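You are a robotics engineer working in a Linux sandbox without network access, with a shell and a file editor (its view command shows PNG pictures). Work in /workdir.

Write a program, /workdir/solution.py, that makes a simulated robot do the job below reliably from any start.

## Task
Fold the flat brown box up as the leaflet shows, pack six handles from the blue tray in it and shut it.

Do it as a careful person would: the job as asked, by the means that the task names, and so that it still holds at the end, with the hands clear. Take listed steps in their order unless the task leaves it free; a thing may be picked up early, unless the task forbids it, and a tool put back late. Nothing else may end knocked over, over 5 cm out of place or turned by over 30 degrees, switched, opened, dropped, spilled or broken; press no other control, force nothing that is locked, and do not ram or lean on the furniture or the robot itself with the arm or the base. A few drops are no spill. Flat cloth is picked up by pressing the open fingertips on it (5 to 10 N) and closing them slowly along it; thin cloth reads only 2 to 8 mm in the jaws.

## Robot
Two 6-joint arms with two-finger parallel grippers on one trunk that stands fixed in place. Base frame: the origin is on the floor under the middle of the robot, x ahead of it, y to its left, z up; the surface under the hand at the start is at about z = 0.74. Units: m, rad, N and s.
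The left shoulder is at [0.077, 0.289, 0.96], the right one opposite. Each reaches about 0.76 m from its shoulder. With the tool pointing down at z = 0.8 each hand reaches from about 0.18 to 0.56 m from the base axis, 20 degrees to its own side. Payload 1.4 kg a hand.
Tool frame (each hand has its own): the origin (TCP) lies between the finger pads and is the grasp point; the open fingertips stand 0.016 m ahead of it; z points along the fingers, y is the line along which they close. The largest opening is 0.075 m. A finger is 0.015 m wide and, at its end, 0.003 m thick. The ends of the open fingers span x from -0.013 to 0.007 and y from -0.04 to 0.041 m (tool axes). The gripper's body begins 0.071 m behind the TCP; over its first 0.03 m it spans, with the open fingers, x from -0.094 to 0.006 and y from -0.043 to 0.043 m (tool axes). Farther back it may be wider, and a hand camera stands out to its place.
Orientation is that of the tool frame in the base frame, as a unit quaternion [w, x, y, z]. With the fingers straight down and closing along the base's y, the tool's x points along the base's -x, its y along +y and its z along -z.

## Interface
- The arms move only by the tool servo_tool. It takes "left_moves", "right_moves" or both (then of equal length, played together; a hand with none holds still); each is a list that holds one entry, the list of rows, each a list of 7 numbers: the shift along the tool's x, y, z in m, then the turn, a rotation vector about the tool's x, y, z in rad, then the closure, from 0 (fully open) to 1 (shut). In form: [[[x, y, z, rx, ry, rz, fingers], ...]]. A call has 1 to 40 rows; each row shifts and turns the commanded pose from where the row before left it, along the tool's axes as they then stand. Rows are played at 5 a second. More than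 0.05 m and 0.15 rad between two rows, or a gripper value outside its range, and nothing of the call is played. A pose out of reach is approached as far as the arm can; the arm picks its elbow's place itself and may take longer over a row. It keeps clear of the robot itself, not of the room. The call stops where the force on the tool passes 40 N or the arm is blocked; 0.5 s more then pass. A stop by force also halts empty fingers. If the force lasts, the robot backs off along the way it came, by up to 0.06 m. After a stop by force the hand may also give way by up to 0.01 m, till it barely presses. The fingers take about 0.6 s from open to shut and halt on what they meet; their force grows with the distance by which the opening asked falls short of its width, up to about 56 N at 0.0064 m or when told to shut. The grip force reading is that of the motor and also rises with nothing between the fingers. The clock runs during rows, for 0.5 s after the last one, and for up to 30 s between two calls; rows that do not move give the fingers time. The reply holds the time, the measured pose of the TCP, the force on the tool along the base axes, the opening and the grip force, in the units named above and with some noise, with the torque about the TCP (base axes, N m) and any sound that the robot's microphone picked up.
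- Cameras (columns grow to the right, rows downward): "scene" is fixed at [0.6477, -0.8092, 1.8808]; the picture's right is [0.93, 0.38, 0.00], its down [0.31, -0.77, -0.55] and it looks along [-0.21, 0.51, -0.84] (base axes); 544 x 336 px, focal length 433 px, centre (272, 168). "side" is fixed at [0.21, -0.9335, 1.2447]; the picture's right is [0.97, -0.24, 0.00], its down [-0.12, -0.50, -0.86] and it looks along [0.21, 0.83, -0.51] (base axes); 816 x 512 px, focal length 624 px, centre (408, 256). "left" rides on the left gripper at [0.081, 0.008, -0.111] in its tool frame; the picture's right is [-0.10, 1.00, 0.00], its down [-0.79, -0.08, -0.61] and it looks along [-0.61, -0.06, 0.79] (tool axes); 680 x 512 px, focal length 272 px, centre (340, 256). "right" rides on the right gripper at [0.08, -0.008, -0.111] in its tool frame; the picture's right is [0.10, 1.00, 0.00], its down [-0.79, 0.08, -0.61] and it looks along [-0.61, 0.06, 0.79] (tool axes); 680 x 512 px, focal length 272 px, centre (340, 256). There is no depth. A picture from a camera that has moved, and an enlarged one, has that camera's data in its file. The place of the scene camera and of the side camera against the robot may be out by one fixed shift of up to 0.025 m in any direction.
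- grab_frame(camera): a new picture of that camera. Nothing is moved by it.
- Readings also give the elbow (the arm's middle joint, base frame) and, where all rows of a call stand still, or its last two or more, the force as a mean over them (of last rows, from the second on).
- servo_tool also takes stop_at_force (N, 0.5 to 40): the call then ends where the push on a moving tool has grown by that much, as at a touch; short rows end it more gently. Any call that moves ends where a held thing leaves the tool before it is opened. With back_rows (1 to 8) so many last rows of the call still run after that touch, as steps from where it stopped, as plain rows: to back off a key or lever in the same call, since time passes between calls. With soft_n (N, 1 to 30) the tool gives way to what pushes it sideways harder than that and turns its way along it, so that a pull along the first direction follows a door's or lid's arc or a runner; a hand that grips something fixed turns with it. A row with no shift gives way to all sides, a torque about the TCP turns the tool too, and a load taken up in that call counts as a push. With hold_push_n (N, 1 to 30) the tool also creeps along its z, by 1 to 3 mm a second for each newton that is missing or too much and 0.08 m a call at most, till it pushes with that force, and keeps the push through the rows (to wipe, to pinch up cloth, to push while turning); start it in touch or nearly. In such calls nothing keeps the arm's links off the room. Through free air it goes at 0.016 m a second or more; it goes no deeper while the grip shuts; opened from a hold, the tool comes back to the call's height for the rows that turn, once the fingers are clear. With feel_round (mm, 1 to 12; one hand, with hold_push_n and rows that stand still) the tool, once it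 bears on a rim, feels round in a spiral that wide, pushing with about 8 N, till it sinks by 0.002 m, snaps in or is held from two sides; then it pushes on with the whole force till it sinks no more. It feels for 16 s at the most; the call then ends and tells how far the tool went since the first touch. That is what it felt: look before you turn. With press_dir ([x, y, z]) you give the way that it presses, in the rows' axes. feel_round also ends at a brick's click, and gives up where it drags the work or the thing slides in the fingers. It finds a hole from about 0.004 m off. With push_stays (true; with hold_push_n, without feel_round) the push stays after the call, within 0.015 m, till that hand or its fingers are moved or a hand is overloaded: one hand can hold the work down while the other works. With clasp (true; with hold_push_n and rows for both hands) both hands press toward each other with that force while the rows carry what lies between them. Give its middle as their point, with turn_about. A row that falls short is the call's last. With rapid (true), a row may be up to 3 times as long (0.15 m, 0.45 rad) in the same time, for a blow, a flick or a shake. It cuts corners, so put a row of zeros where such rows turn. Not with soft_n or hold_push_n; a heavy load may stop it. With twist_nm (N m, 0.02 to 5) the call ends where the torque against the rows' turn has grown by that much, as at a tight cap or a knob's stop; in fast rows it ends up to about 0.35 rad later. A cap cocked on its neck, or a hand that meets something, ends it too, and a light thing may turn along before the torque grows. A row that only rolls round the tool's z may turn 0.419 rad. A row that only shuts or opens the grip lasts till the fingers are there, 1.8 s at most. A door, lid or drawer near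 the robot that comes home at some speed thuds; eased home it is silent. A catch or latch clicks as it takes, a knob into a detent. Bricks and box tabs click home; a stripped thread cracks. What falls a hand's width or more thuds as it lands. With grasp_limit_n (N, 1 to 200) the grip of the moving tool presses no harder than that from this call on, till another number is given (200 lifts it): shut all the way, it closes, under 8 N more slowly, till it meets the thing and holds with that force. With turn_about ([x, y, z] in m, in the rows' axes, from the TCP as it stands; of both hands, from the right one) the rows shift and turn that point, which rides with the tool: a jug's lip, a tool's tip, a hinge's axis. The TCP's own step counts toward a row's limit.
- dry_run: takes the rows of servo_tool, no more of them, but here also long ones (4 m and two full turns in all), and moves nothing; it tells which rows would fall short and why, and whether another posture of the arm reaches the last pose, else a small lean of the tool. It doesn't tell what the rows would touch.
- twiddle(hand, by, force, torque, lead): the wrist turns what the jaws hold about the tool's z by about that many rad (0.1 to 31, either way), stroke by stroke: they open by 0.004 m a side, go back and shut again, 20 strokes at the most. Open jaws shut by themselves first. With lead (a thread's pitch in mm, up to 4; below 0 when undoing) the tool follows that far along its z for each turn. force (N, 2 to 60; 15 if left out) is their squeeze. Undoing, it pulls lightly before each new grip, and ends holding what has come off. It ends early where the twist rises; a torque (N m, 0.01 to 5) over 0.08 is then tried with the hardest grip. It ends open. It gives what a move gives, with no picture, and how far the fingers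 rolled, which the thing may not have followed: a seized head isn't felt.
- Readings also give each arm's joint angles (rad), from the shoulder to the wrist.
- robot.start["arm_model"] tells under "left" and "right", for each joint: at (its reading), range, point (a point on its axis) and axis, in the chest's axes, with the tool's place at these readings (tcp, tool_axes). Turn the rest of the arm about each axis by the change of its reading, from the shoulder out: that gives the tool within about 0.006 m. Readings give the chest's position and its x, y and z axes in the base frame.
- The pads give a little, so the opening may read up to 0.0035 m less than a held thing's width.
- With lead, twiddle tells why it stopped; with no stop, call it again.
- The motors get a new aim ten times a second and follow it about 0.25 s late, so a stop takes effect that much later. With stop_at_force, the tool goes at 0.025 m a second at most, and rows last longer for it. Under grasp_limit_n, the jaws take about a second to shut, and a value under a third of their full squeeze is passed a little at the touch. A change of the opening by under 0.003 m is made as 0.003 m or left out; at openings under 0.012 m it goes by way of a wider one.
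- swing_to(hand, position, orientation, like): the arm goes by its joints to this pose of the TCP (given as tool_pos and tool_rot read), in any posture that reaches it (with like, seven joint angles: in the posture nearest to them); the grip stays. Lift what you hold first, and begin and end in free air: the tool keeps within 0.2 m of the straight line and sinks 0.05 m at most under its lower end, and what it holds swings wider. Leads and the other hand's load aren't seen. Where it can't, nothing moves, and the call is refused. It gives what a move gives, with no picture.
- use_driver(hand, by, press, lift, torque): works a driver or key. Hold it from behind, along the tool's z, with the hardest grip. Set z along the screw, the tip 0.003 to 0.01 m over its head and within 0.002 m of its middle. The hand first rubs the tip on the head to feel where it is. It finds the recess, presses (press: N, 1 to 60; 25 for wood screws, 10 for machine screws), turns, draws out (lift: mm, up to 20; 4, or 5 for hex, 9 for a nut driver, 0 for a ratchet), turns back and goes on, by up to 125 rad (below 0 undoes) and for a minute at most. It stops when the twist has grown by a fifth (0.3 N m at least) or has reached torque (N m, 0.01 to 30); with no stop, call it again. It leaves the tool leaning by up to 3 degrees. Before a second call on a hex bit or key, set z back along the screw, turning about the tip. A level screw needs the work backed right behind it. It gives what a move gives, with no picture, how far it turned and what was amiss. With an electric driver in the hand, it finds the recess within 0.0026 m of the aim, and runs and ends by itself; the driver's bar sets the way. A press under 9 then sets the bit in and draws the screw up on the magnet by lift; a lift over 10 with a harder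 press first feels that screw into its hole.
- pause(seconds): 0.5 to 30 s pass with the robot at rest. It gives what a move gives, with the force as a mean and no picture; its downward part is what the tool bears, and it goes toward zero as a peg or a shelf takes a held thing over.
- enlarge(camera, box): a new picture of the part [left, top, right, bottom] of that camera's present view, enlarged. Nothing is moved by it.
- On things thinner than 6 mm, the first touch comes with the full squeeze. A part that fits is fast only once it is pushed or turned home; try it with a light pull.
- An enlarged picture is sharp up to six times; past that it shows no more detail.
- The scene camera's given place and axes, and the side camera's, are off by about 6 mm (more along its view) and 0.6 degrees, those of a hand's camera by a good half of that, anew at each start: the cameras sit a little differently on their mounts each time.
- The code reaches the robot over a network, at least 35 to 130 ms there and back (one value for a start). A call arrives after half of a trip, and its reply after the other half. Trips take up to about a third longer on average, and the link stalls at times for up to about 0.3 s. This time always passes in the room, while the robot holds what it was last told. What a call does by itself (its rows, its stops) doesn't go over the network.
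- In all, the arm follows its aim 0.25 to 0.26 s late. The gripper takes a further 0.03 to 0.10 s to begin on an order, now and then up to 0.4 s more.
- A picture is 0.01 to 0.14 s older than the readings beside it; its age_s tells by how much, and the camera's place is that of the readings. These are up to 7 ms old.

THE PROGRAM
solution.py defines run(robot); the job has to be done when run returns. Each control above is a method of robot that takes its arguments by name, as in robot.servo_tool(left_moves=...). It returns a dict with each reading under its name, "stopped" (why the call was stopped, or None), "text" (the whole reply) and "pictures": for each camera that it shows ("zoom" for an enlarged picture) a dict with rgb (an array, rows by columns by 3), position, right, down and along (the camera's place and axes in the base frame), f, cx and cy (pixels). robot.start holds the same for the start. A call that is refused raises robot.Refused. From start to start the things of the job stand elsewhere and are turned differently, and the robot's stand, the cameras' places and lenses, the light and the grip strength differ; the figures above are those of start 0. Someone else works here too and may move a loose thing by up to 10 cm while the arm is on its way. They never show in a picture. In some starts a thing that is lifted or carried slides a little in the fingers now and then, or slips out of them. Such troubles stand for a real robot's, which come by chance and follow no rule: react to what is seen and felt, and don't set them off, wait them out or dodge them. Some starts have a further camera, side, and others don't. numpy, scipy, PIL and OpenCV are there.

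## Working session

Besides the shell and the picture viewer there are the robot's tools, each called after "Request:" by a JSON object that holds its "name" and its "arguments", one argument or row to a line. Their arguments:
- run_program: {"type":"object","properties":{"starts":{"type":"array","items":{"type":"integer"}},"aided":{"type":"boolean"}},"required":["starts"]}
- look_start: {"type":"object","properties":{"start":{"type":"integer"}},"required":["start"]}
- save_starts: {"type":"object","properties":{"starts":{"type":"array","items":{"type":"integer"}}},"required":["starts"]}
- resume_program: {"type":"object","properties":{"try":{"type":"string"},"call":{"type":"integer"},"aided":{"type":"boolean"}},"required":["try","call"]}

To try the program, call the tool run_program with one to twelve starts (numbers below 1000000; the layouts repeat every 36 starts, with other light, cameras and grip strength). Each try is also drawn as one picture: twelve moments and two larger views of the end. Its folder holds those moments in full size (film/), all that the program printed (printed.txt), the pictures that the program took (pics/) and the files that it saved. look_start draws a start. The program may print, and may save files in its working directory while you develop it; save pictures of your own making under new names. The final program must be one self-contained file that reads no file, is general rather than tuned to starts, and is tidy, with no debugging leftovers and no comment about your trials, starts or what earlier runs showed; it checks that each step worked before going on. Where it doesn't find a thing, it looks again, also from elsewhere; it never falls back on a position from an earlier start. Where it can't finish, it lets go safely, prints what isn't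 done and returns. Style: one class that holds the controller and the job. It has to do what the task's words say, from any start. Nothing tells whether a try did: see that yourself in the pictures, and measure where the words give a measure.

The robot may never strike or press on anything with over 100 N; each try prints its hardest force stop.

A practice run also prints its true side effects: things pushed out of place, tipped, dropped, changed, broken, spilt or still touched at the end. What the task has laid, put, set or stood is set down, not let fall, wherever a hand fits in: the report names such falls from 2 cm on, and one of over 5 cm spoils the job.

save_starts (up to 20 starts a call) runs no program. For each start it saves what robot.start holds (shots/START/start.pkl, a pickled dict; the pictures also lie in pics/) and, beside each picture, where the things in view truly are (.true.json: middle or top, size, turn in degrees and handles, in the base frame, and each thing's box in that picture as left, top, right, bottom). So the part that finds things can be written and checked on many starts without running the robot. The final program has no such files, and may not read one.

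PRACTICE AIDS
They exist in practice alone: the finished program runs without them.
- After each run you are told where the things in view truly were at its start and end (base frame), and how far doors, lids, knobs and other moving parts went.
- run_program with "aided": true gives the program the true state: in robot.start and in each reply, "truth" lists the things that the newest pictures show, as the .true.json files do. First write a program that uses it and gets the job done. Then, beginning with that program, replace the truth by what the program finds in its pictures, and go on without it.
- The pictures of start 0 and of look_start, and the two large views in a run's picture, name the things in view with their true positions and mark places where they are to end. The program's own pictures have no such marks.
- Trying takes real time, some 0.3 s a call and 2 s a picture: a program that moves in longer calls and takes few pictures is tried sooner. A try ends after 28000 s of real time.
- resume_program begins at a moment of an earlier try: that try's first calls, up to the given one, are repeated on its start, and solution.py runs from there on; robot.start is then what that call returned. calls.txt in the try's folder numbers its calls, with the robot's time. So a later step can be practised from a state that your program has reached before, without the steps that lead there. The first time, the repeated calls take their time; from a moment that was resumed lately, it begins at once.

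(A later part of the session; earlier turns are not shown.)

View /tmp/m.png

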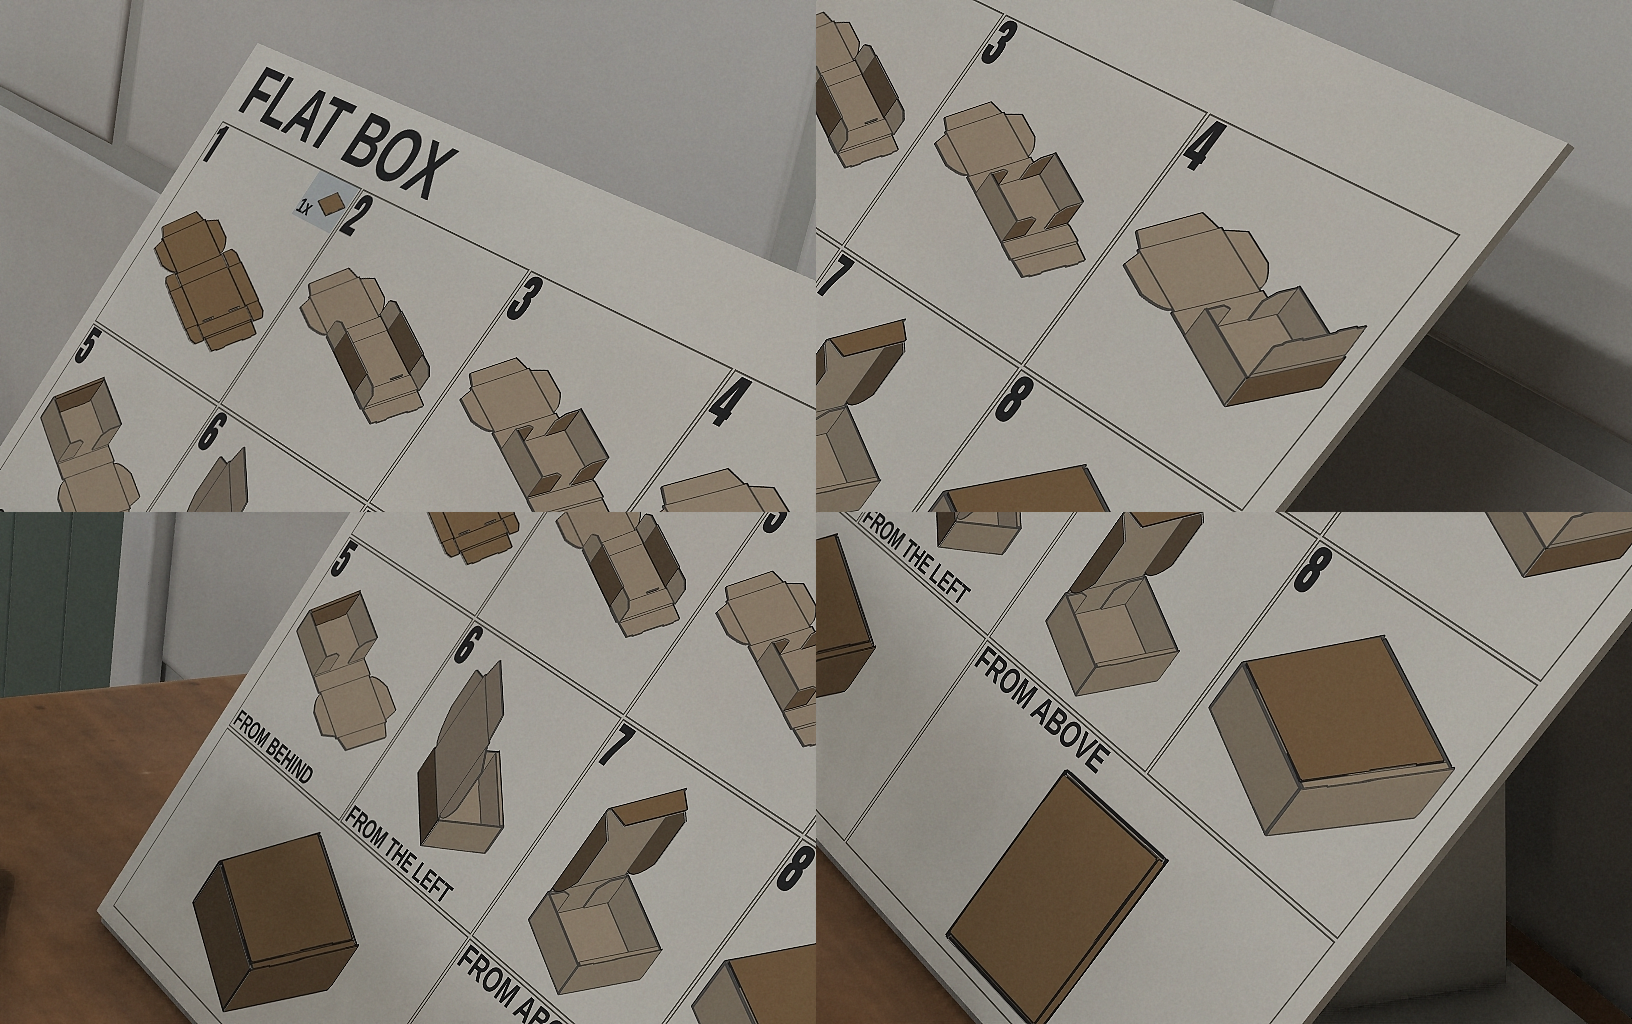

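View /tmp/m2.png

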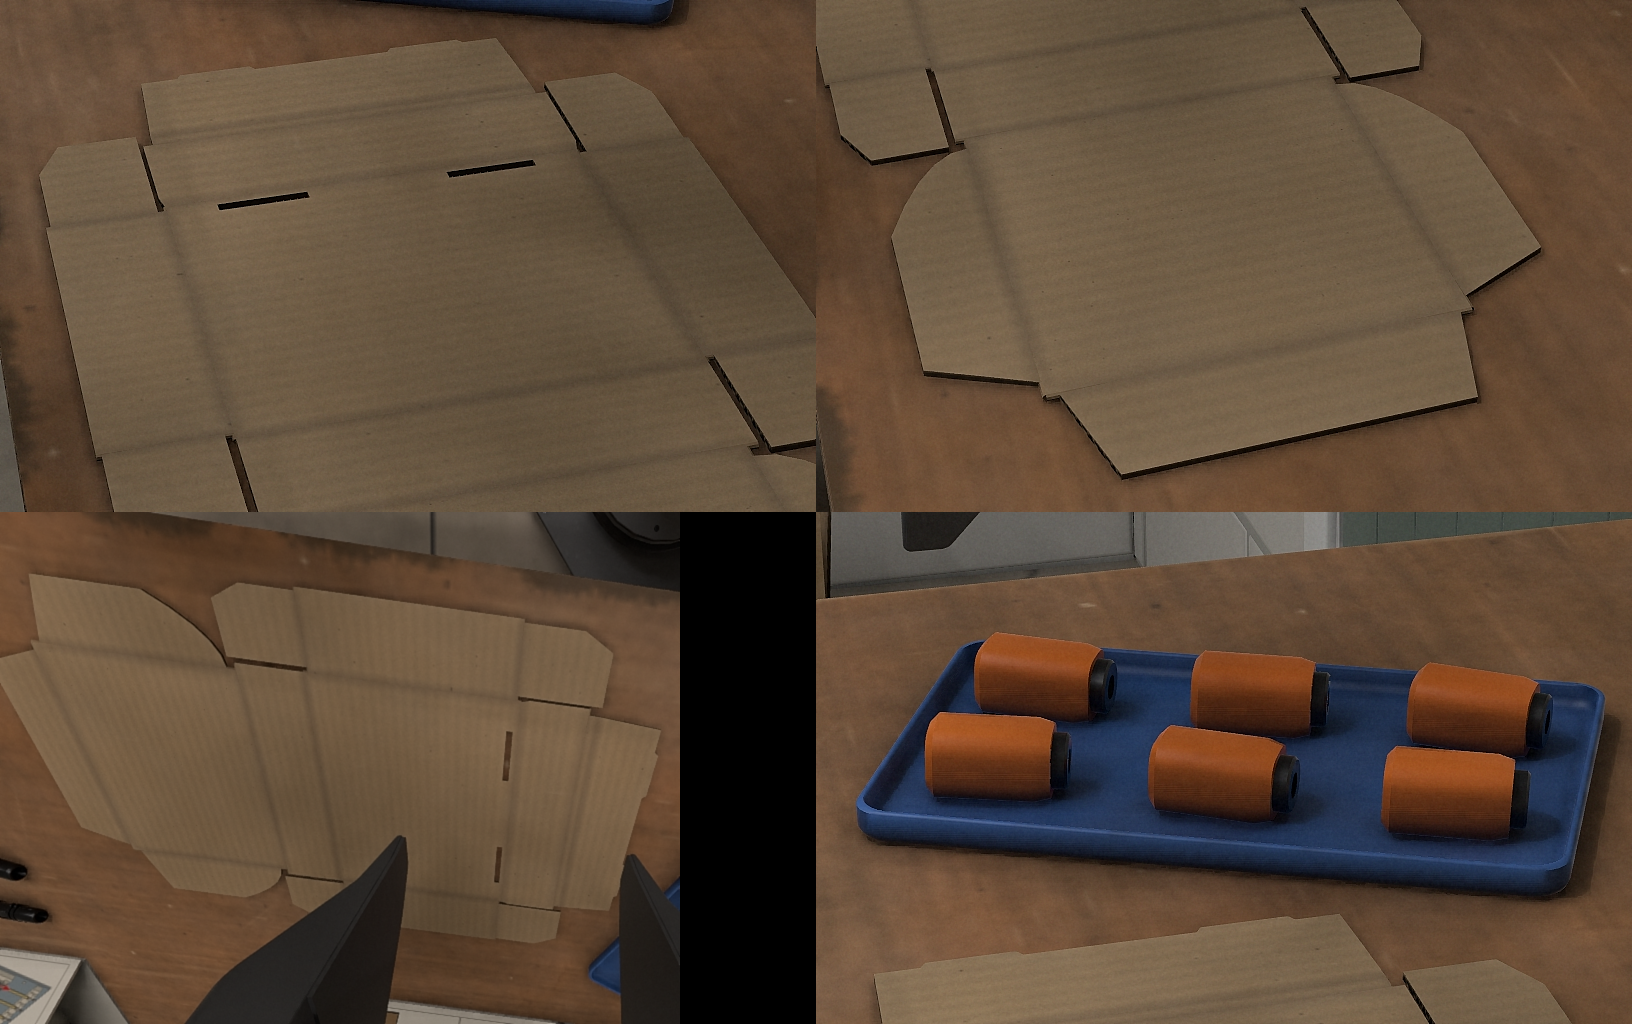

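```bash
cd /workdir && pip list 2>/dev/null | head -30; which gcc g++ cc; mkdir -p dev && cat > solution.py <<'E'
import numpy as np, time, os, json
def run(robot):
    print(os.getcwd(), os.cpu_count())
    print(json.dumps(robot.start['truth'])[:6000])
    t=time.time()
    r=robot.servo_tool(right_moves=[[[0,0,0.02,0,0,0,0]]*3])
    print(time.time()-t, r['text'], r.keys(), r['pictures'].keys())
    for i in range(3):
        t=time.time()
        r=robot.servo_tool(right_moves=[[[0,0,0,0,0,0,0]]*2])
        print(time.time()-t, r['clock'], r['right_tool_pos'], r['right_tool_rot'], r['right_wrist_force'], r['pictures'].keys())
    for i in range(6):
        t=time.time()
        r=robot.servo_tool(right_moves=[[[0,0.002,0,0,0,0,0]]])
        print(time.time()-t, r['clock'], r['right_tool_pos'], r['right_tool_rot'], r['right_wrist_force'], r['pictures'].keys())
    r=robot.dry_run(right_moves=[[[-0.5,0,0,0,0,0,0]]]); print(r['text'], r.keys())
    r=robot.pause(seconds=0.5); print(r['text'], r.keys())
    r=robot.grab_frame(camera='side'); print(r['text'], r.keys())
    r=robot.enlarge(camera='side', box=[230,0,470,230])
    print(r['text'], {k:v for k,v in r['pictures']['zoom'].items() if k!='rgb'})
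    t=time.time()
    r=robot.servo_tool(right_moves=[[[0,0,0,0,0,0,0]]*40])
    print(time.time()-t)
E
```

```text
which: no gcc in (/usr/local/sbin:/usr/local/bin:/usr/sbin:/usr/bin:/sbin:/bin)
which: no g++ in (/usr/local/sbin:/usr/local/bin:/usr/sbin:/usr/bin:/sbin:/bin)
which: no cc in (/usr/local/sbin:/usr/local/bin:/usr/sbin:/usr/bin:/sbin:/bin)
```

Request:
{"name": "run_program", "arguments": {
  "starts": [0],
  "aided": true
}}

```text
start 0: the program ran to its end; ended at 19 s after 15 calls; force stops 0; side effects: none; picture: runs/003_start0/film.png
truly, at the start (base frame, m): flat brown box middle [0.385, -0.231, 0.741], turned -180.0 degrees; handle middle [0.368, 0.07, 0.757], turned 73.0 degrees; flat brown box inside top [0.385, -0.233, 0.743], turned -180.0 degrees; handle middle [0.399, 0.135, 0.757], turned 63.0 degrees; handle middle [0.445, 0.034, 0.757], turned 62.0 degrees; handle middle [0.476, 0.099, 0.757], turned 70.0 degrees; handle middle [0.553, 0.063, 0.757], turned 59.0 degrees; handle middle [0.522, -0.002, 0.757], turned 69.0 degrees; flat brown box right front ear middle [0.274, -0.13, 0.741], turned to -0.0 degrees (shut 90.0, open 0.0); flat brown box front wall middle [0.384, -0.131, 0.741], turned to -0.0 degrees (shut 90.0, open 0.0); flat brown box wall top middle [0.384, -0.103, 0.741], turned to -0.0 degrees (shut 90.0, open 0.0); flat brown box inner wall middle [0.384, -0.076, 0.741], turned to 0.0 degrees (shut 90.0, open 0.0); flat brown box right side middle [0.274, -0.232, 0.741], turned to 0.0 degrees (shut 90.0, open 0.0); blue tray middle [0.46, 0.066, 0.746], turned 65.0 degrees; flat brown box left front ear middle [0.495, -0.128, 0.741], turned to -0.0 degrees (shut 90.0, open 0.0); flat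 brown box right back ear middle [0.275, -0.332, 0.741], turned to 0.0 degrees (shut 90.0, open 0.0)
truly, at the end (base frame, m): flat brown box middle [0.385, -0.231, 0.741], turned -180.0 degrees; handle middle [0.368, 0.07, 0.757], turned 73.0 degrees; flat brown box inside top [0.385, -0.233, 0.743], turned -180.0 degrees; handle middle [0.399, 0.135, 0.757], turned 63.0 degrees; handle middle [0.445, 0.034, 0.757], turned 62.0 degrees; handle middle [0.476, 0.099, 0.757], turned 70.0 degrees; handle middle [0.553, 0.063, 0.757], turned 59.0 degrees; handle middle [0.522, -0.002, 0.757], turned 69.0 degrees; flat brown box right front ear middle [0.274, -0.13, 0.741], turned to -0.0 degrees (shut 90.0, open 0.0); flat brown box front wall middle [0.384, -0.131, 0.741], turned to -0.0 degrees (shut 90.0, open 0.0); flat brown box wall top middle [0.384, -0.103, 0.741], turned to -0.0 degrees (shut 90.0, open 0.0); flat brown box inner wall middle [0.384, -0.076, 0.741], turned to 0.0 degrees (shut 90.0, open 0.0); flat brown box right side middle [0.274, -0.232, 0.741], turned to 0.0 degrees (shut 90.0, open 0.0); flat brown box left front ear middle [0.495, -0.128, 0.741], turned to -0.0 degrees (shut 90.0, open 0.0); flat brown box right back ear middle [0.275, -0.332, 0.741], turned to 0.0 degrees (shut 90.0, open 0.0); flat brown box left side middle [0.495, -0.231, 0.741], turned to 0.0 degrees (shut 90.0, open 0.0)
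truly, parts that move: flat brown box right front ear turns from 90 (shut) to 0 (open) degrees: -0 at the start, -0 to -0 on the way, -0 at the end; flat brown box front wall turns from 90 (shut) to 0 (open) degrees: -0 at the start, -0 to -0 on the way, -0 at the end; flat brown box wall top turns from 90 (shut) to 0 (open) degrees: -0 at the start, -0 to -0 on the way, -0 at the end; flat brown box inner wall turns from 90 (shut) to 0 (open) degrees: 0 at the start, 0 to 0 on the way, 0 at the end; flat brown box right side turns from 90 (shut) to 0 (open) degrees: 0 at the start, 0 to 0 on the way, 0 at the end; flat brown box left front ear turns from 90 (shut) to 0 (open) degrees: -0 at the start, -0 to -0 on the way, -0 at the end; flat brown box right back ear turns from 90 (shut) to 0 (open) degrees: 0 at the start, 0 to 0 on the way, 0 at the end; flat brown box left side turns from 90 (shut) to 0 (open) degrees: 0 at the start, 0 to 0 on the way, 0 at the end
([])
0.542691707611084 5.1 [0.3081, -0.1288, 0.8935] [0.001, 0.002, 1.0, 0.003] [-3.4, -2.5, -0.8] dict_keys([])
0.9657135009765625 5.9 [0.3075, -0.1264, 0.8933] [0.001, 0.001, 1.0, 0.003] [-1.6, -2.9, -1.7] dict_keys([])
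0.6523621082305908 6.7 [0.3082, -0.1253, 0.8932] [0.001, 0.001, 1.0, 0.003] [-0.8, -0.6, -0.7] dict_keys([])
0.615570068359375 7.5 [0.308, -0.1223, 0.8937] [0.002, 0.001, 1.0, 0.003] [-2.6, -1.7, -1.5] dict_keys([])
0.6572132110595703 8.3 [0.3081, -0.1203, 0.8932] [0.002, 0.001, 1.0, 0.003] [-0.2, -1.8, 0.6] dict_keys([])
0.6500332355499268 9.1 [0.3079, -0.1185, 0.8933] [0.002, 0.001, 1.0, 0.003] [0.4, -0.7, 1.4] dict_keys([])
right hand would fall short: row 1 (row 1: joint 4 at its end (1 is at the shoulder); short by 0.322 m and 0.0 rad; no clear posture reaches the last pose from here) dict_keys(['stopped', 'text', 'right hand would fall short', 'truth', 'pictures'])
clock: 10.3
left_tool_pos: [0.3149, 0.107, 0.9527]
left_tool_rot: [-0.002, 0.002, 1.0, -0.002]
left_wrist_force: [-0.9, -0.7, 0.1]
left_mean force: [-0.03, 0.0, 0.19]
left_torque: [0.05, -0.03, 0.0]
left_finger_gap: 0.0751
left_grasp_force: 0.1
left_joint angles: [0.572, 0.326, 0.0, 1.553, 1.264, 1.567, 0.569]
left_elbow: [0.1479, 0.2429, 1.2101]
right_tool_pos: [0.3079, -0.1188, 0.8935]
right_tool_rot: [0.002, 0.001, 1.0, 0.003]
right_wrist_force: [-0.6, -0.2, -0.8]
right_mean force: [-0.61, -0.45, -0.17]
right_torque: [-0.03, 0.0, 0.05]
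right_finger_gap: 0.0751
right_grasp_force: 0.0
right_joint angles: [0.553, 0.314, 0.0, 1.806, 1.014, 1.566, 0.555]
right_elbow: [0.147, -0.2471, 1.211]
chest position: [-0.0001, -0.0001, 0.96]
chest axes: [[1.0, 0.0, 0.0], [0.0, 1.0, 0.0], [0.0, 0.0, 1.0]] dict_keys(['stopped', 'text', 'clock', 'left_tool_pos', 'left_tool_rot', 'left_wrist_force', 'left_mean force', 'left_torque', 'left_finger_gap', 'left_grasp_force', 'left_joint angles', 'left_elbow', 'right_tool_pos', 'right_tool_rot', 'right_wrist_force', 'right_mean force', 'right_torque', 'right_finger_gap', 'right_grasp_force', 'right_joint angles', 'right_elbow', 'chest position', 'chest axes', 'truth', 'pictures'])
taken dict_keys(['stopped', 'text', 'taken', 'truth', 'pictures'])
2.23 times; it has an f, cx and cy of its own {'position': array([ 0.21  , -0.9335,  1.2447]), 'right': array([ 0.9704, -0.2416,  0.    ]), 'down': array([-0.1238, -0.4971, -0.8588]), 'along': array([ 0.2075,  0.8334, -0.5123]), 'f': 1388.8, 'cx': 537.1, 'cy': 569.9, 'age_s': 0.036}
5.222270965576172
```

```bash
cd /workdir; d=$(ls -d runs/* | tail -1); cat $d/printed.txt; ls $d/pics
```

```text
/workdir/runs/003_start0 2
[{"name": "flat brown box", "centre": [0.385, -0.231, 0.741], "size": [0.173, 0.153, 0.003], "yaw": -180.0, "tilt": 0, "foot_top_z": [0.74, 0.743]}, {"name": "handle", "centre": [0.368, 0.07, 0.757], "size": [0.028, 0.052, 0.028], "yaw": 73.0, "tilt": 2, "foot_top_z": [0.742, 0.772]}, {"name": "flat brown box inside", "top": [0.385, -0.233, 0.743], "size": [0.146, 0.116], "yaw": -180.0}, {"name": "handle", "centre": [0.399, 0.135, 0.757], "size": [0.028, 0.052, 0.028], "yaw": 63.0, "tilt": 2, "foot_top_z": [0.742, 0.772]}, {"name": "handle", "centre": [0.445, 0.034, 0.757], "size": [0.028, 0.052, 0.028], "yaw": 62.0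, "tilt": 2, "foot_top_z": [0.742, 0.772]}, {"name": "handle", "centre": [0.476, 0.099, 0.757], "size": [0.028, 0.052, 0.028], "yaw": 70.0, "tilt": 2, "foot_top_z": [0.742, 0.772]}, {"name": "handle", "centre": [0.553, 0.063, 0.757], "size": [0.028, 0.052, 0.028], "yaw": 59.0, "tilt": 2, "foot_top_z": [0.742, 0.772]}, {"name": "handle", "centre": [0.522, -0.002, 0.757], "size": [0.028, 0.052, 0.028], "yaw": 69.0, "tilt": 2, "foot_top_z": [0.742, 0.772]}, {"name": "flat brown box right front ear", "centre": [0.274, -0.13, 0.741], "handles": [[0.278, -0.107, 0.741]], "moves": "turns", "axis": [1.0, 0.01, 0.0], "pivot": [0.273, -0.159, 0.741], "now": -0.0, "shut_open": [90.0, 0.0]}, {"name": "flat brown box front wall", "centre": [0.384, -0.131, 0.741], "moves": "turns", "axis": [1.0, 0.01, 0.0], "pivot": [0.384, -0.155, 0.741], "now": -0.0, "shut_open": [90.0, 0.0]}, {"name": "flat brown box wall top", "centre": [0.384, -0.103, 0.741], "moves": "turns", "axis": [1.0, 0.01, 0.0], "pivot": [0.384, -0.107, 0.741], "now": -0.0, "shut_open": [90.0, 0.0]}, {"name": "flat brown box inner wall", "centre": [0.384, -0.076, 0.741], "handles": [[0.384, -0.061, 0.741]], "moves": "turns", "axis": [1.0, 0.01, 0.0], "pivot": [0.384, -0.1, 0.741], "now": 0.0, "shut_open": [90.0, 0.0]}, {"name": "flat brown box right side", "centre": [0.274, -0.232, 0.741], "moves": "turns", "axis": [-0.01, 1.0, 0.0], "pivot": [0.298, -0.232, 0.741], "now": 0.0, "shut_open": [90.0, 0.0]}, {"name": "blue tray", "centre": [0.46, 0.066, 0.746], "size": [0.16, 0.26, 0.013], "yaw": 65.0, "tilt": 0, "foot_top_z": [0.74, 0.753]}, {"name": "flat brown box left front ear", "centre": [0.495, -0.128, 0.741], "handles": [[0.485, -0.105, 0.741]], "moves": "turns", "axis": [1.0, 0.01, 0.0], "pivot": [0.495, -0.157, 0.741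], "now": -0.0, "shut_open": [90.0, 0.0]}, {"name": "flat brown box right back ear", "centre": [0.275, -0.332, 0.741], "handles": [[0.279, -0.353, 0.741]], "moves": "turns", "axis": [-1.0, -0.01, 0.0], "pivot": [0.274, -0.305, 0.741], "now": 0.0, "shut_open": [90.0, 0.0]}]
1.0480408668518066 clock: 1.3
left_tool_pos: [0.3149, 0.107, 0.9527]
left_tool_rot: [-0.002, 0.002, 1.0, -0.002]
left_wrist_force: [-0.4, -0.3, 0.0]
left_torque: [0.04, -0.02, 0.03]
left_finger_gap: 0.0751
left_grasp_force: 0.1
left_joint angles: [0.572, 0.326, 0.0, 1.553, 1.264, 1.567, 0.569]
left_elbow: [0.1479, 0.2429, 1.2101]
right_tool_pos: [0.3089, -0.1291, 0.895]
right_tool_rot: [0.004, 0.001, 1.0, 0.004]
right_wrist_force: [1.7, 1.9, 0.7]
right_torque: [0.0, -0.01, 0.03]
right_finger_gap: 0.0751
right_grasp_force: 0.0
right_joint angles: [0.525, 0.293, 0.0, 1.827, 1.011, 1.566, 0.527]
right_elbow: [0.143, -0.2519, 1.2131]
right joints allow a turn about the tool's z of: [1.571, -2.793]
chest position: [-0.0001, -0.0001, 0.96]
chest axes: [[1.0, 0.0, 0.0], [0.0, 1.0, 0.0], [0.0, 0.0, 1.0]] dict_keys(['stopped', 'text', 'clock', 'left_tool_pos', 'left_tool_rot', 'left_wrist_force', 'left_torque', 'left_finger_gap', 'left_grasp_force', 'left_joint angles', 'left_elbow', 'right_tool_pos', 'right_tool_rot', 'right_wrist_force', 'right_torque', 'right_finger_gap', 'right_grasp_force', 'right_joint angles', 'right_elbow', "right joints allow a turn about the tool's z of", 'chest position', 'chest axes', 'truth', 'pictures']) dict_keys([])
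0.7169356346130371 2.3 [0.3086, -0.1292, 0.8944] [0.003, 0.001, 1.0, 0.004] [-0.1, 0.6, 0.5] dict_keys([])
0.7443768978118896 3.3 [0.3086, -0.1292, 0.8944] [0.003, 0.001, 1.0, 0.004] [0.8, 0.0, -0.1] dict_keys([])
0.6840417385101318 4.3 [0.3086, -0.1292, 0.8944] [0.003, 0.001, 1.0, 0.004] [0.4, 0.1, 0.6] dict_keys([])
0.542691707611084 5.1 [0.3081, -0.1288, 0.8935] [0.001, 0.002, 1.0, 0.003] [-3.4, -2.5, -0.8] dict_keys([])
0.9657135009765625 5.9 [0.3075, -0.1264, 0.8933] [0.001, 0.001, 1.0, 0.003] [-1.6, -2.9, -1.7] dict_keys([])
0.6523621082305908 6.7 [0.3082, -0.1253, 0.8932] [0.001, 0.001, 1.0, 0.003] [-0.8, -0.6, -0.7] dict_keys([])
0.615570068359375 7.5 [0.308, -0.1223, 0.8937] [0.002, 0.001, 1.0, 0.003] [-2.6, -1.7, -1.5] dict_keys([])
0.6572132110595703 8.3 [0.3081, -0.1203, 0.8932] [0.002, 0.001, 1.0, 0.003] [-0.2, -1.8, 0.6] dict_keys([])
0.6500332355499268 9.1 [0.3079, -0.1185, 0.8933] [0.002, 0.001, 1.0, 0.003] [0.4, -0.7, 1.4] dict_keys([])
right hand would fall short: row 1 (row 1: joint 4 at its end (1 is at the shoulder); short by 0.322 m and 0.0 rad; no clear posture reaches the last pose from here) dict_keys(['stopped', 'text', 'right hand would fall short', 'truth', 'pictures'])
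clock: 10.3
left_tool_pos: [0.3149, 0.107, 0.9527]
left_tool_rot: [-0.002, 0.002, 1.0, -0.002]
left_wrist_force: [-0.9, -0.7, 0.1]
left_mean force: [-0.03, 0.0, 0.19]
left_torque: [0.05, -0.03, 0.0]
left_finger_gap: 0.0751
left_grasp_force: 0.1
left_joint angles: [0.572, 0.326, 0.0, 1.553, 1.264, 1.567, 0.569]
left_elbow: [0.1479, 0.2429, 1.2101]
right_tool_pos: [0.3079, -0.1188, 0.8935]
right_tool_rot: [0.002, 0.001, 1.0, 0.003]
right_wrist_force: [-0.6, -0.2, -0.8]
right_mean force: [-0.61, -0.45, -0.17]
right_torque: [-0.03, 0.0, 0.05]
right_finger_gap: 0.0751
right_grasp_force: 0.0
right_joint angles: [0.553, 0.314, 0.0, 1.806, 1.014, 1.566, 0.555]
right_elbow: [0.147, -0.2471, 1.211]
chest position: [-0.0001, -0.0001, 0.96]
chest axes: [[1.0, 0.0, 0.0], [0.0, 1.0, 0.0], [0.0, 0.0, 1.0]] dict_keys(['stopped', 'text', 'clock', 'left_tool_pos', 'left_tool_rot', 'left_wrist_force', 'left_mean force', 'left_torque', 'left_finger_gap', 'left_grasp_force', 'left_joint angles', 'left_elbow', 'right_tool_pos', 'right_tool_rot', 'right_wrist_force', 'right_mean force', 'right_torque', 'right_finger_gap', 'right_grasp_force', 'right_joint angles', 'right_elbow', 'chest position', 'chest axes', 'truth', 'pictures'])
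taken dict_keys(['stopped', 'text', 'taken', 'truth', 'pictures'])
2.23 times; it has an f, cx and cy of its own {'position': array([ 0.21  , -0.9335,  1.2447]), 'right': array([ 0.9704, -0.2416,  0.    ]), 'down': array([-0.1238, -0.4971, -0.8588]), 'along': array([ 0.2075,  0.8334, -0.5123]), 'f': 1388.8, 'cx': 537.1, 'cy': 569.9, 'age_s': 0.036}
5.222270965576172
000_left.json
000_left.png
000_right.json
000_right.png
000_scene.json
000_scene.png
000_side.json
000_side.png
015_side.json
015_side.png
016_zoom.json
016_zoom.png
```

View /workdir/runs/003_start0/pics/016_zoom.png

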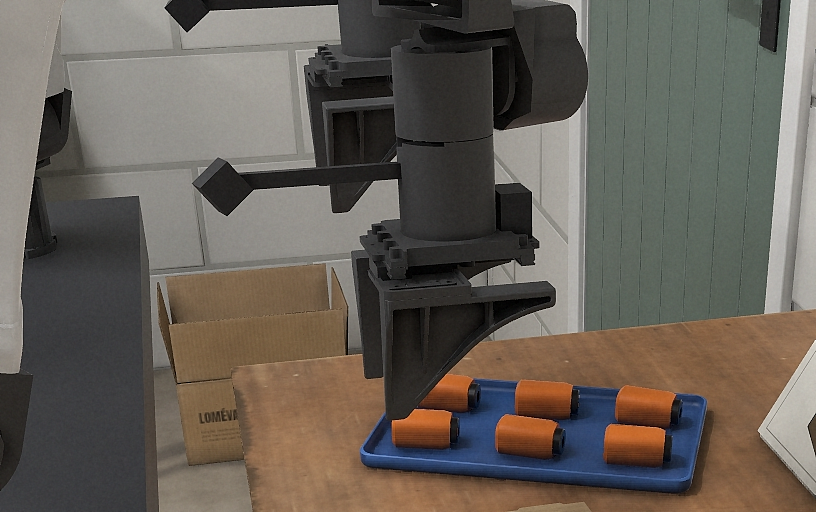

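View /workdir/shots/0/pics/000_right.png

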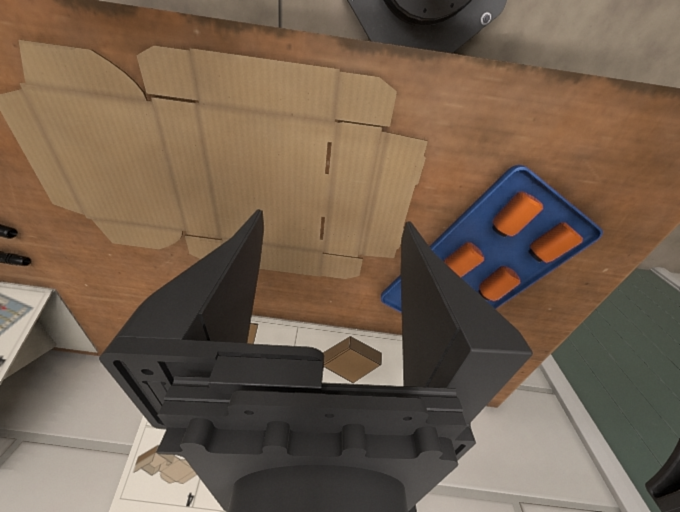

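```bash
cd /workdir && cat > dev/lib.py <<'E'
import numpy as np, time, os, json, pickle
from scipy.spatial.transform import Rotation as Rot
np.set_printoptions(precision=4, suppress=True, linewidth=160)
A = np.array
def unit(v):
    v = A(v, float); return v / np.linalg.norm(v)
def rot(v): return Rot.from_rotvec(v).as_matrix()
def rvec(R): return Rot.from_matrix(R).as_rotvec()
def Rz(a): return rot([0, 0, a])
def quat2R(q): return Rot.from_quat([q[1], q[2], q[3], q[0]]).as_matrix()
def R2quat(R):
    x, y, z, w = Rot.from_matrix(R).as_quat(); return [w, x, y, z]
def pose(p, R=None):
    T = np.eye(4); T[:3, 3] = p
    if R is not None: T[:3, :3] = R
    return T
inv = np.linalg.inv
DOWN = np.diag([-1., 1., -1.])
rad = np.radians; deg = np.degrees
def frame(z, x=None, y=None):
    z = unit(z)
    if x is not None:
        x = unit(A(x, float) - np.dot(x, z) * z); y = np.cross(z, x)
    else:
        y = unit(A(y, float) - np.dot(y, z) * z); x = np.cross(y, z)
    return np.c_[x, y, z]
def ik(side, T):
    """joint angles (geometric) and margins"""
    s = 1 if side == 'left' else -1
    x, z = T[:3, 0], T[:3, 2]
    W = T[:3, 3] - 0.1665 * z - 0.044 * x - A([0.06, 0.3 * s, 0.96])
    az = np.arctan2(W[1], W[0])
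    e = A([np.cos(az), np.sin(az), 0]); n = A([-e[1], e[0], 0])
    q5 = np.arcsin(np.clip(z @ n, -1, 1))
    ph = np.arctan2(z @ e, z[2]) % (2 * np.pi)
    l = np.sin(ph) * e + np.cos(ph) * A([0, 0, 1.])
    P = W - 0.074 * l
    r, h = P @ e - 0.02, P[2]
    d = np.hypot(r, h)
    L1, L2 = 0.264, 0.2523
    c = np.clip((d * d - L1 * L1 - L2 * L2) / (2 * L1 * L2), -1, 1)
    b = np.arccos(c)
    q2 = np.arctan2(r, h) - np.arctan2(L2 * np.sin(b), L1 + L2 * np.cos(b))
    q3 = b + 0.2405
    q4 = ph - q2 - q3
    x0 = np.cross(n, l)
    q6 = np.arctan2(np.cross(x0, x) @ z, x0 @ x)
    return dict(q=A([az, q2, q3, q4, q5, q6]), reach=L1 + L2 - d)
def feasible(side, T, m=0.1):
    k = ik(side, T); q = k['q']
    return k['reach'] > 0.012 and abs(q[3]) < 1.536 - m and abs(q[4]) < 1.536 - m and abs(q[5]) < 2.059 - m and q[2] < 3.05 - m
class Dev:
    def __init__(s, robot):
        s.r = robot; s.last = robot.start
        if 'left_tool_pos' not in s.last: s.last = robot.pause(seconds=0.5)
        s.cmd = {h: s.meas(h) for h in ('left', 'right')}
        s.g = {h: float(np.clip(1 - s.last[h + '_finger_gap'] / 0.075, 0, 1)) for h in ('left', 'right')}
        for h in s.g:
            if s.g[h] > 0.9: s.g[h] = 1.0
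        s.things = {}; s.note(robot.start); s.n = 0
    def note(s, r):
        if 'left_tool_pos' in r: s.last = r
        for t in r.get('truth', []) or []:
            s.things[t['name'].replace('flat brown box', 'B').strip()] = t
        s.lasttruth = r.get('truth', [])
        return r
    def meas(s, h): return pose(s.last[h + '_tool_pos'], quat2R(s.last[h + '_tool_rot']))
    def force(s, h): return A(s.last.get(h + '_mean force', s.last[h + '_wrist_force']))
    def angles(s):
        return {t['name'][15:]: t['now'] for t in s.lasttruth if 'now' in t}
    def box(s):
        b = s.things['B']
        return pose([b['centre'][0], b['centre'][1], 0.74], Rz(rad(b['yaw'] - 180)))
    def interp(s, T0, T1, step, astep, n=None):
        w = rvec(T0[:3, :3].T @ T1[:3, :3]); d = T1[:3, 3] - T0[:3, 3]
        n = n or max(1, int(np.ceil(max(np.linalg.norm(d) / step, np.linalg.norm(w) / astep))))
        return [pose(T0[:3, 3] + d * k / n, T0[:3, :3] @ rot(w * k / n)) for k in range(1, n + 1)]
    def play(s, paths, **kw):
        """paths: {hand: [(T, g)]}"""
        n = max(len(p) for p in paths.values())
        for i in range(0, n, 40):
            args = {}
            for h, p in paths.items():
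                p = p + [p[-1]] * (n - len(p)); rows = []
                for T, g in p[i:i + 40]:
                    D = inv(s.cmd[h]) @ T
                    if g is not None: s.g[h] = g
                    rows.append([float(v) for v in (*D[:3, 3], *rvec(D[:3, :3]), s.g[h])]); s.cmd[h] = T
                args[h + '_moves'] = [rows]
            r = s.note(s.r.servo_tool(**args, **kw))
            if r['stopped']:
                print('STOP', r['stopped'])
                for h in paths: s.cmd[h] = s.meas(h)
                break
        return r
    def go(s, h, *Ts, g=None, step=0.03, astep=0.14, hold=0, **kw):
        p = []; T0 = s.cmd[h]
        for T in Ts:
            p += s.interp(T0, T, step, astep); T0 = T
        p += [T0] * hold
        return s.play({h: [(T, g) for T in p]}, **kw)
    def grip(s, h, g, **kw): return s.play({h: [(s.cmd[h], g)]}, **kw)
    def pic(s, cam, box=None):
        r = s.note(s.r.enlarge(camera=cam, box=[int(b) for b in box]) if box is not None else s.r.grab_frame(camera=cam))
        return r['pictures']['zoom' if box is not None else cam]
    def zoom(s, cam, P, size):
        c = s.cams[cam] if hasattr(s, 'cams') else None
        if c is None:
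            s.cams = {k: s.r.start.get('pictures', {}).get(k) or s.pic(k) for k in ('side', 'scene')}; c = s.cams[cam]
        u, v = project(c, A([P]))[0]; w = size * c['f'] / ((A(P) - c['position']) @ c['along']) / 2
        H, W = c['rgb'].shape[:2]; hh = w * H / W
        u = np.clip(u, w, W - w); v = np.clip(v, hh, H - hh)
        return s.pic(cam, [u - w, v - hh, u + w, v + hh])
    def show(s, h, tag=''):
        M = s.meas(h); C = s.cmd[h]
        print(tag, h, 't=%.1f' % s.last['clock'], 'p', M[:3, 3], 'm-c mm', np.round((M[:3, 3] - C[:3, 3]) * 1000, 1), 'deg', np.round(deg(rvec(M[:3, :3] @ C[:3, :3].T)), 1), 'F', s.force(h), 'gap', s.last[h + '_finger_gap'])
def project(c, P):
    Q = (A(P) - c['position']) @ np.c_[c['right'], c['down'], c['along']]
    return Q[..., :2] / Q[..., 2:] * c['f'] + [c['cx'], c['cy']]
E
cat > dev/b.sh <<'E'
#!/bin/bash
# b.sh file... : concatenates into solution.py
cd /workdir; cat "$@" > solution.py; python3 -m py_compile solution.py
E
chmod +x dev/b.sh
cat > dev/mont.py <<'E'
import sys,glob
from PIL import Image, ImageDraw
# mont.py cols width files...
cols=int(sys.argv[1]); w=int(sys.argv[2]); fs=sys.argv[3:]
ims=[Image.open(f).convert('RGB') for f in fs]
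ims=[im.resize((w,int(im.size[1]*w/im.size[0])),Image.LANCZOS) for im in ims]
H=max(i.size[1] for i in ims); rows=(len(ims)+cols-1)//cols
o=Image.new('RGB',(w*cols,H*rows))
for i,im in enumerate(ims):
    ImageDraw.Draw(im).text((3,3),fs[i].split('/')[-1],fill=(255,255,0)); o.paste(im,((i%cols)*w,(i//cols)*H))
o.save('/tmp/m.png')
E
cat > dev/e1.py <<'E'
def run(robot):
    d = Dev(robot); B = d.box(); log = []
    for h in ('left','right'): print(ik(h, d.meas(h)), d.last[h+'_joint angles'])
    d.go('left', pose([0.25,0.35,1.0], DOWN))
    c = robot.start['pictures']['side']
    P = A([0.33,-0.33,1.0]); look = unit(P - c['position'])
    for R, g in ((frame(c['down'], y=look), 0), (frame(c['down'], x=look), 0), (frame(c['down'], x=look), 1)):
        print(ik('right', pose(P, R)))
    for a, g in ((-0.24, 0), (-0.24+1.5, 0), (-0.24+1.5, 1)):
        T = pose(P, Rz(a) @ DOWN)
        d.go('right', T, g=g, hold=2); d.show('right')
        d.zoom('side', P + [0,0,0.06], 0.34)
        d.zoom('side', P + [0,0,0.0], 0.12)
    d.pic('right')
    for h, p, R in (('right', [0.0,-0.05,0.22], rot([0,0.3,0])@DOWN),('right', [0.0,-0.13,0.2], rot([0,0.5,0])@DOWN),('right', [-0.02,0.05,0.13], rot([0,0.5,0])@DOWN), ('right', [0.05,-0.1,0.13], Rz(0.8)@DOWN),('right', [0.05,0.0,0.13], Rz(-0.5)@DOWN)):
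        T = B @ pose(p, R); print(ik(h, T))
        d.go(h, T, g=1, hold=3); d.show(h)
        log.append((d.last, d.pic(h)))
    pickle.dump(log, open('log.pkl', 'wb'))
E
dev/b.sh dev/lib.py dev/e1.py
```

```text
(no output)
```

Request:
{"name": "run_program", "arguments": {
  "starts": [0],
  "aided": true
}}

```text
start 0: the program ran to its end; ended at 22 s after 21 calls; force stops 0; side effects: none; picture: runs/004_start0/film.png
truly, at the start (base frame, m): flat brown box middle [0.385, -0.231, 0.741], turned -180.0 degrees; handle middle [0.368, 0.07, 0.757], turned 73.0 degrees; flat brown box inside top [0.385, -0.233, 0.743], turned -180.0 degrees; handle middle [0.399, 0.135, 0.757], turned 63.0 degrees; handle middle [0.445, 0.034, 0.757], turned 62.0 degrees; handle middle [0.476, 0.099, 0.757], turned 70.0 degrees; handle middle [0.553, 0.063, 0.757], turned 59.0 degrees; handle middle [0.522, -0.002, 0.757], turned 69.0 degrees; flat brown box right front ear middle [0.274, -0.13, 0.741], turned to -0.0 degrees (shut 90.0, open 0.0); flat brown box front wall middle [0.384, -0.131, 0.741], turned to -0.0 degrees (shut 90.0, open 0.0); flat brown box wall top middle [0.384, -0.103, 0.741], turned to -0.0 degrees (shut 90.0, open 0.0); flat brown box inner wall middle [0.384, -0.076, 0.741], turned to 0.0 degrees (shut 90.0, open 0.0); flat brown box right side middle [0.274, -0.232, 0.741], turned to 0.0 degrees (shut 90.0, open 0.0); blue tray middle [0.46, 0.066, 0.746], turned 65.0 degrees; flat brown box left front ear middle [0.495, -0.128, 0.741], turned to -0.0 degrees (shut 90.0, open 0.0); flat brown box right back ear middle [0.275, -0.332, 0.741], turned to 0.0 degrees (shut 90.0, open 0.0)
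truly, at the end (base frame, m): flat brown box middle [0.385, -0.231, 0.741], turned -180.0 degrees; handle middle [0.368, 0.07, 0.757], turned 73.0 degrees; flat brown box inside top [0.385, -0.233, 0.743], turned -180.0 degrees; handle middle [0.399, 0.135, 0.757], turned 63.0 degrees; handle middle [0.445, 0.034, 0.757], turned 62.0 degrees; handle middle [0.476, 0.099, 0.757], turned 70.0 degrees; handle middle [0.553, 0.063, 0.757], turned 59.0 degrees; handle middle [0.522, -0.002, 0.757], turned 69.0 degrees; flat brown box front wall middle [0.384, -0.131, 0.741], turned to -0.0 degrees (shut 90.0, open 0.0); flat brown box wall top middle [0.384, -0.103, 0.741], turned to -0.0 degrees (shut 90.0, open 0.0); flat brown box inner wall middle [0.384, -0.076, 0.741], turned to 0.0 degrees (shut 90.0, open 0.0); flat brown box right front ear middle [0.274, -0.13, 0.741], turned to -0.0 degrees (shut 90.0, open 0.0); flat brown box right side middle [0.274, -0.232, 0.741], turned to 0.0 degrees (shut 90.0, open 0.0); flat brown box left front ear middle [0.495, -0.128, 0.741], turned to -0.0 degrees (shut 90.0, open 0.0); flat brown box left side middle [0.495, -0.231, 0.741], turned to 0.0 degrees (shut 90.0, open 0.0); flat brown box back wall middle [0.386, -0.332, 0.741], turned to -0.0 degrees (shut 90.0, open 0.0)
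truly, parts that move: flat brown box right front ear turns from 90 (shut) to 0 (open) degrees: -0 at the start, -0 to -0 on the way, -0 at the end; flat brown box front wall turns from 90 (shut) to 0 (open) degrees: -0 at the start, -0 to -0 on the way, -0 at the end; flat brown box wall top turns from 90 (shut) to 0 (open) degrees: -0 at the start, -0 to -0 on the way, -0 at the end; flat brown box inner wall turns from 90 (shut) to 0 (open) degrees: 0 at the start, 0 to 0 on the way, 0 at the end; flat brown box right side turns from 90 (shut) to 0 (open) degrees: 0 at the start, 0 to 0 on the way, 0 at the end; flat brown box left front ear turns from 90 (shut) to 0 (open) degrees: -0 at the start, -0 to -0 on the way, -0 at the end; flat brown box right back ear turns from 90 (shut) to 0 (open) degrees: 0 at the start, 0 to 0 on the way, 0 at the end; flat brown box left side turns from 90 (shut) to 0 (open) degrees: 0 at the start, 0 to 0 on the way, 0 at the end
{'q': array([-0.5716,  0.3268,  1.552 ,  1.2651, -0.0038, -0.5676]), 'reach': np.float64(0.1070182962705371)} [0.571, 0.326, 0.0, 1.553, 1.264, 1.567, 0.569]
{'q': array([0.5239, 0.2497, 1.6503, 1.2359, 0.0059, 0.5259]), 'reach': np.float64(0.12296572425865637)} [0.525, 0.251, 0.0, 1.649, 1.237, 1.566, 0.527]
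{'q': array([ 0.1305,  0.308 ,  1.4926,  1.5559, -0.497 ,  0.3843]), 'reach': np.float64(0.0978606927820817)}
{'q': array([ 0.0552,  0.0942,  1.6553,  1.5661, -0.5115,  1.8707]), 'reach': np.float64(0.1238172733572796)}
{'q': array([ 0.0552,  0.0942,  1.6553,  1.5661, -0.5115,  1.8707]), 'reach': np.float64(0.1238172733572796)}
 right t=4.8 p [ 0.33   -0.3288  0.9995] m-c mm [ 0.   1.2 -0.5] deg [-0.2  0.1  0.1] F [-2.07  0.31 -1.33] gap 0.0751
 right t=8.3 p [ 0.3306 -0.3305  0.9999] m-c mm [ 0.6 -0.5 -0.1] deg [-0.   0.3 -0.4] F [ 0.94 -0.43  0.33] gap 0.0751
 right t=10.3 p [ 0.3307 -0.33    1.0006] m-c mm [0.7 0.  0.6] deg [ 0.   0.2 -0.2] F [ 0.05 -0.42 -0.16] gap 0.0
{'q': array([0.0456, 0.6824, 1.0817, 1.6771, 0.0135, 0.0436]), 'reach': np.float64(0.04497760978914683)}
 right t=12.7 p [ 0.3681 -0.3008  0.9733] m-c mm [-16.9 -19.8  13.3] deg [ 3.9 -7.9 28.6] F [-1.  -0.1 -0.7] gap 0.0
{'q': array([-0.1367,  0.9247,  0.8424,  1.8706, -0.0654, -0.1201]), 'reach': np.float64(0.023195646682724114)}
 right t=13.6 p [ 0.3737 -0.3068  0.968 ] m-c mm [-11.3  54.2  28. ] deg [  6.5 -18.6  27.9] F [-3.  -0.1 -0.3] gap 0.0
{'q': array([0.274 , 0.9155, 1.1374, 1.5729, 0.1301, 0.2418]), 'reach': np.float64(0.051025408562980046)}
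 right t=16.3 p [ 0.2815 -0.1476  0.9067] m-c mm [-83.5  33.4  36.7] deg [  6.8 -16.7  27.9] F [ 0.14 -0.27  0.73] gap 0.0
{'q': array([ 0.0014,  0.575 ,  1.5218,  1.0448,  0.    , -0.7986]), 'reach': np.float64(0.1023188355499483)}
 right t=19.1 p [ 0.4116 -0.2466  0.9184] m-c mm [-23.4  84.4  48.4] deg [  6.  -16.3  27.8] F [1.27 0.68 0.57] gap 0.0
{'q': array([0.1153, 0.6162, 1.4554, 1.07  , 0.    , 0.6153]), 'reach': np.float64(0.09231148837135295)}
 right t=22.4 p [ 0.3646 -0.1596  0.9237] m-c mm [-70.4  71.4  53.7] deg [  6.5 -16.   28. ] F [ 0.39 -0.13 -0.26] gap 0.0
```

```bash
cd /workdir && d=$(ls -d runs/* | tail -1); python3 dev/mont.py 2 816 $d/pics/*zoom.png; ls $d/pics | grep png
```

```text
000_left.png
000_right.png
000_scene.png
000_side.png
003_zoom.png
004_zoom.png
007_zoom.png
008_zoom.png
011_zoom.png
012_zoom.png
013_right.png
015_right.png
017_right.png
020_right.png
022_right.png
025_right.png
```

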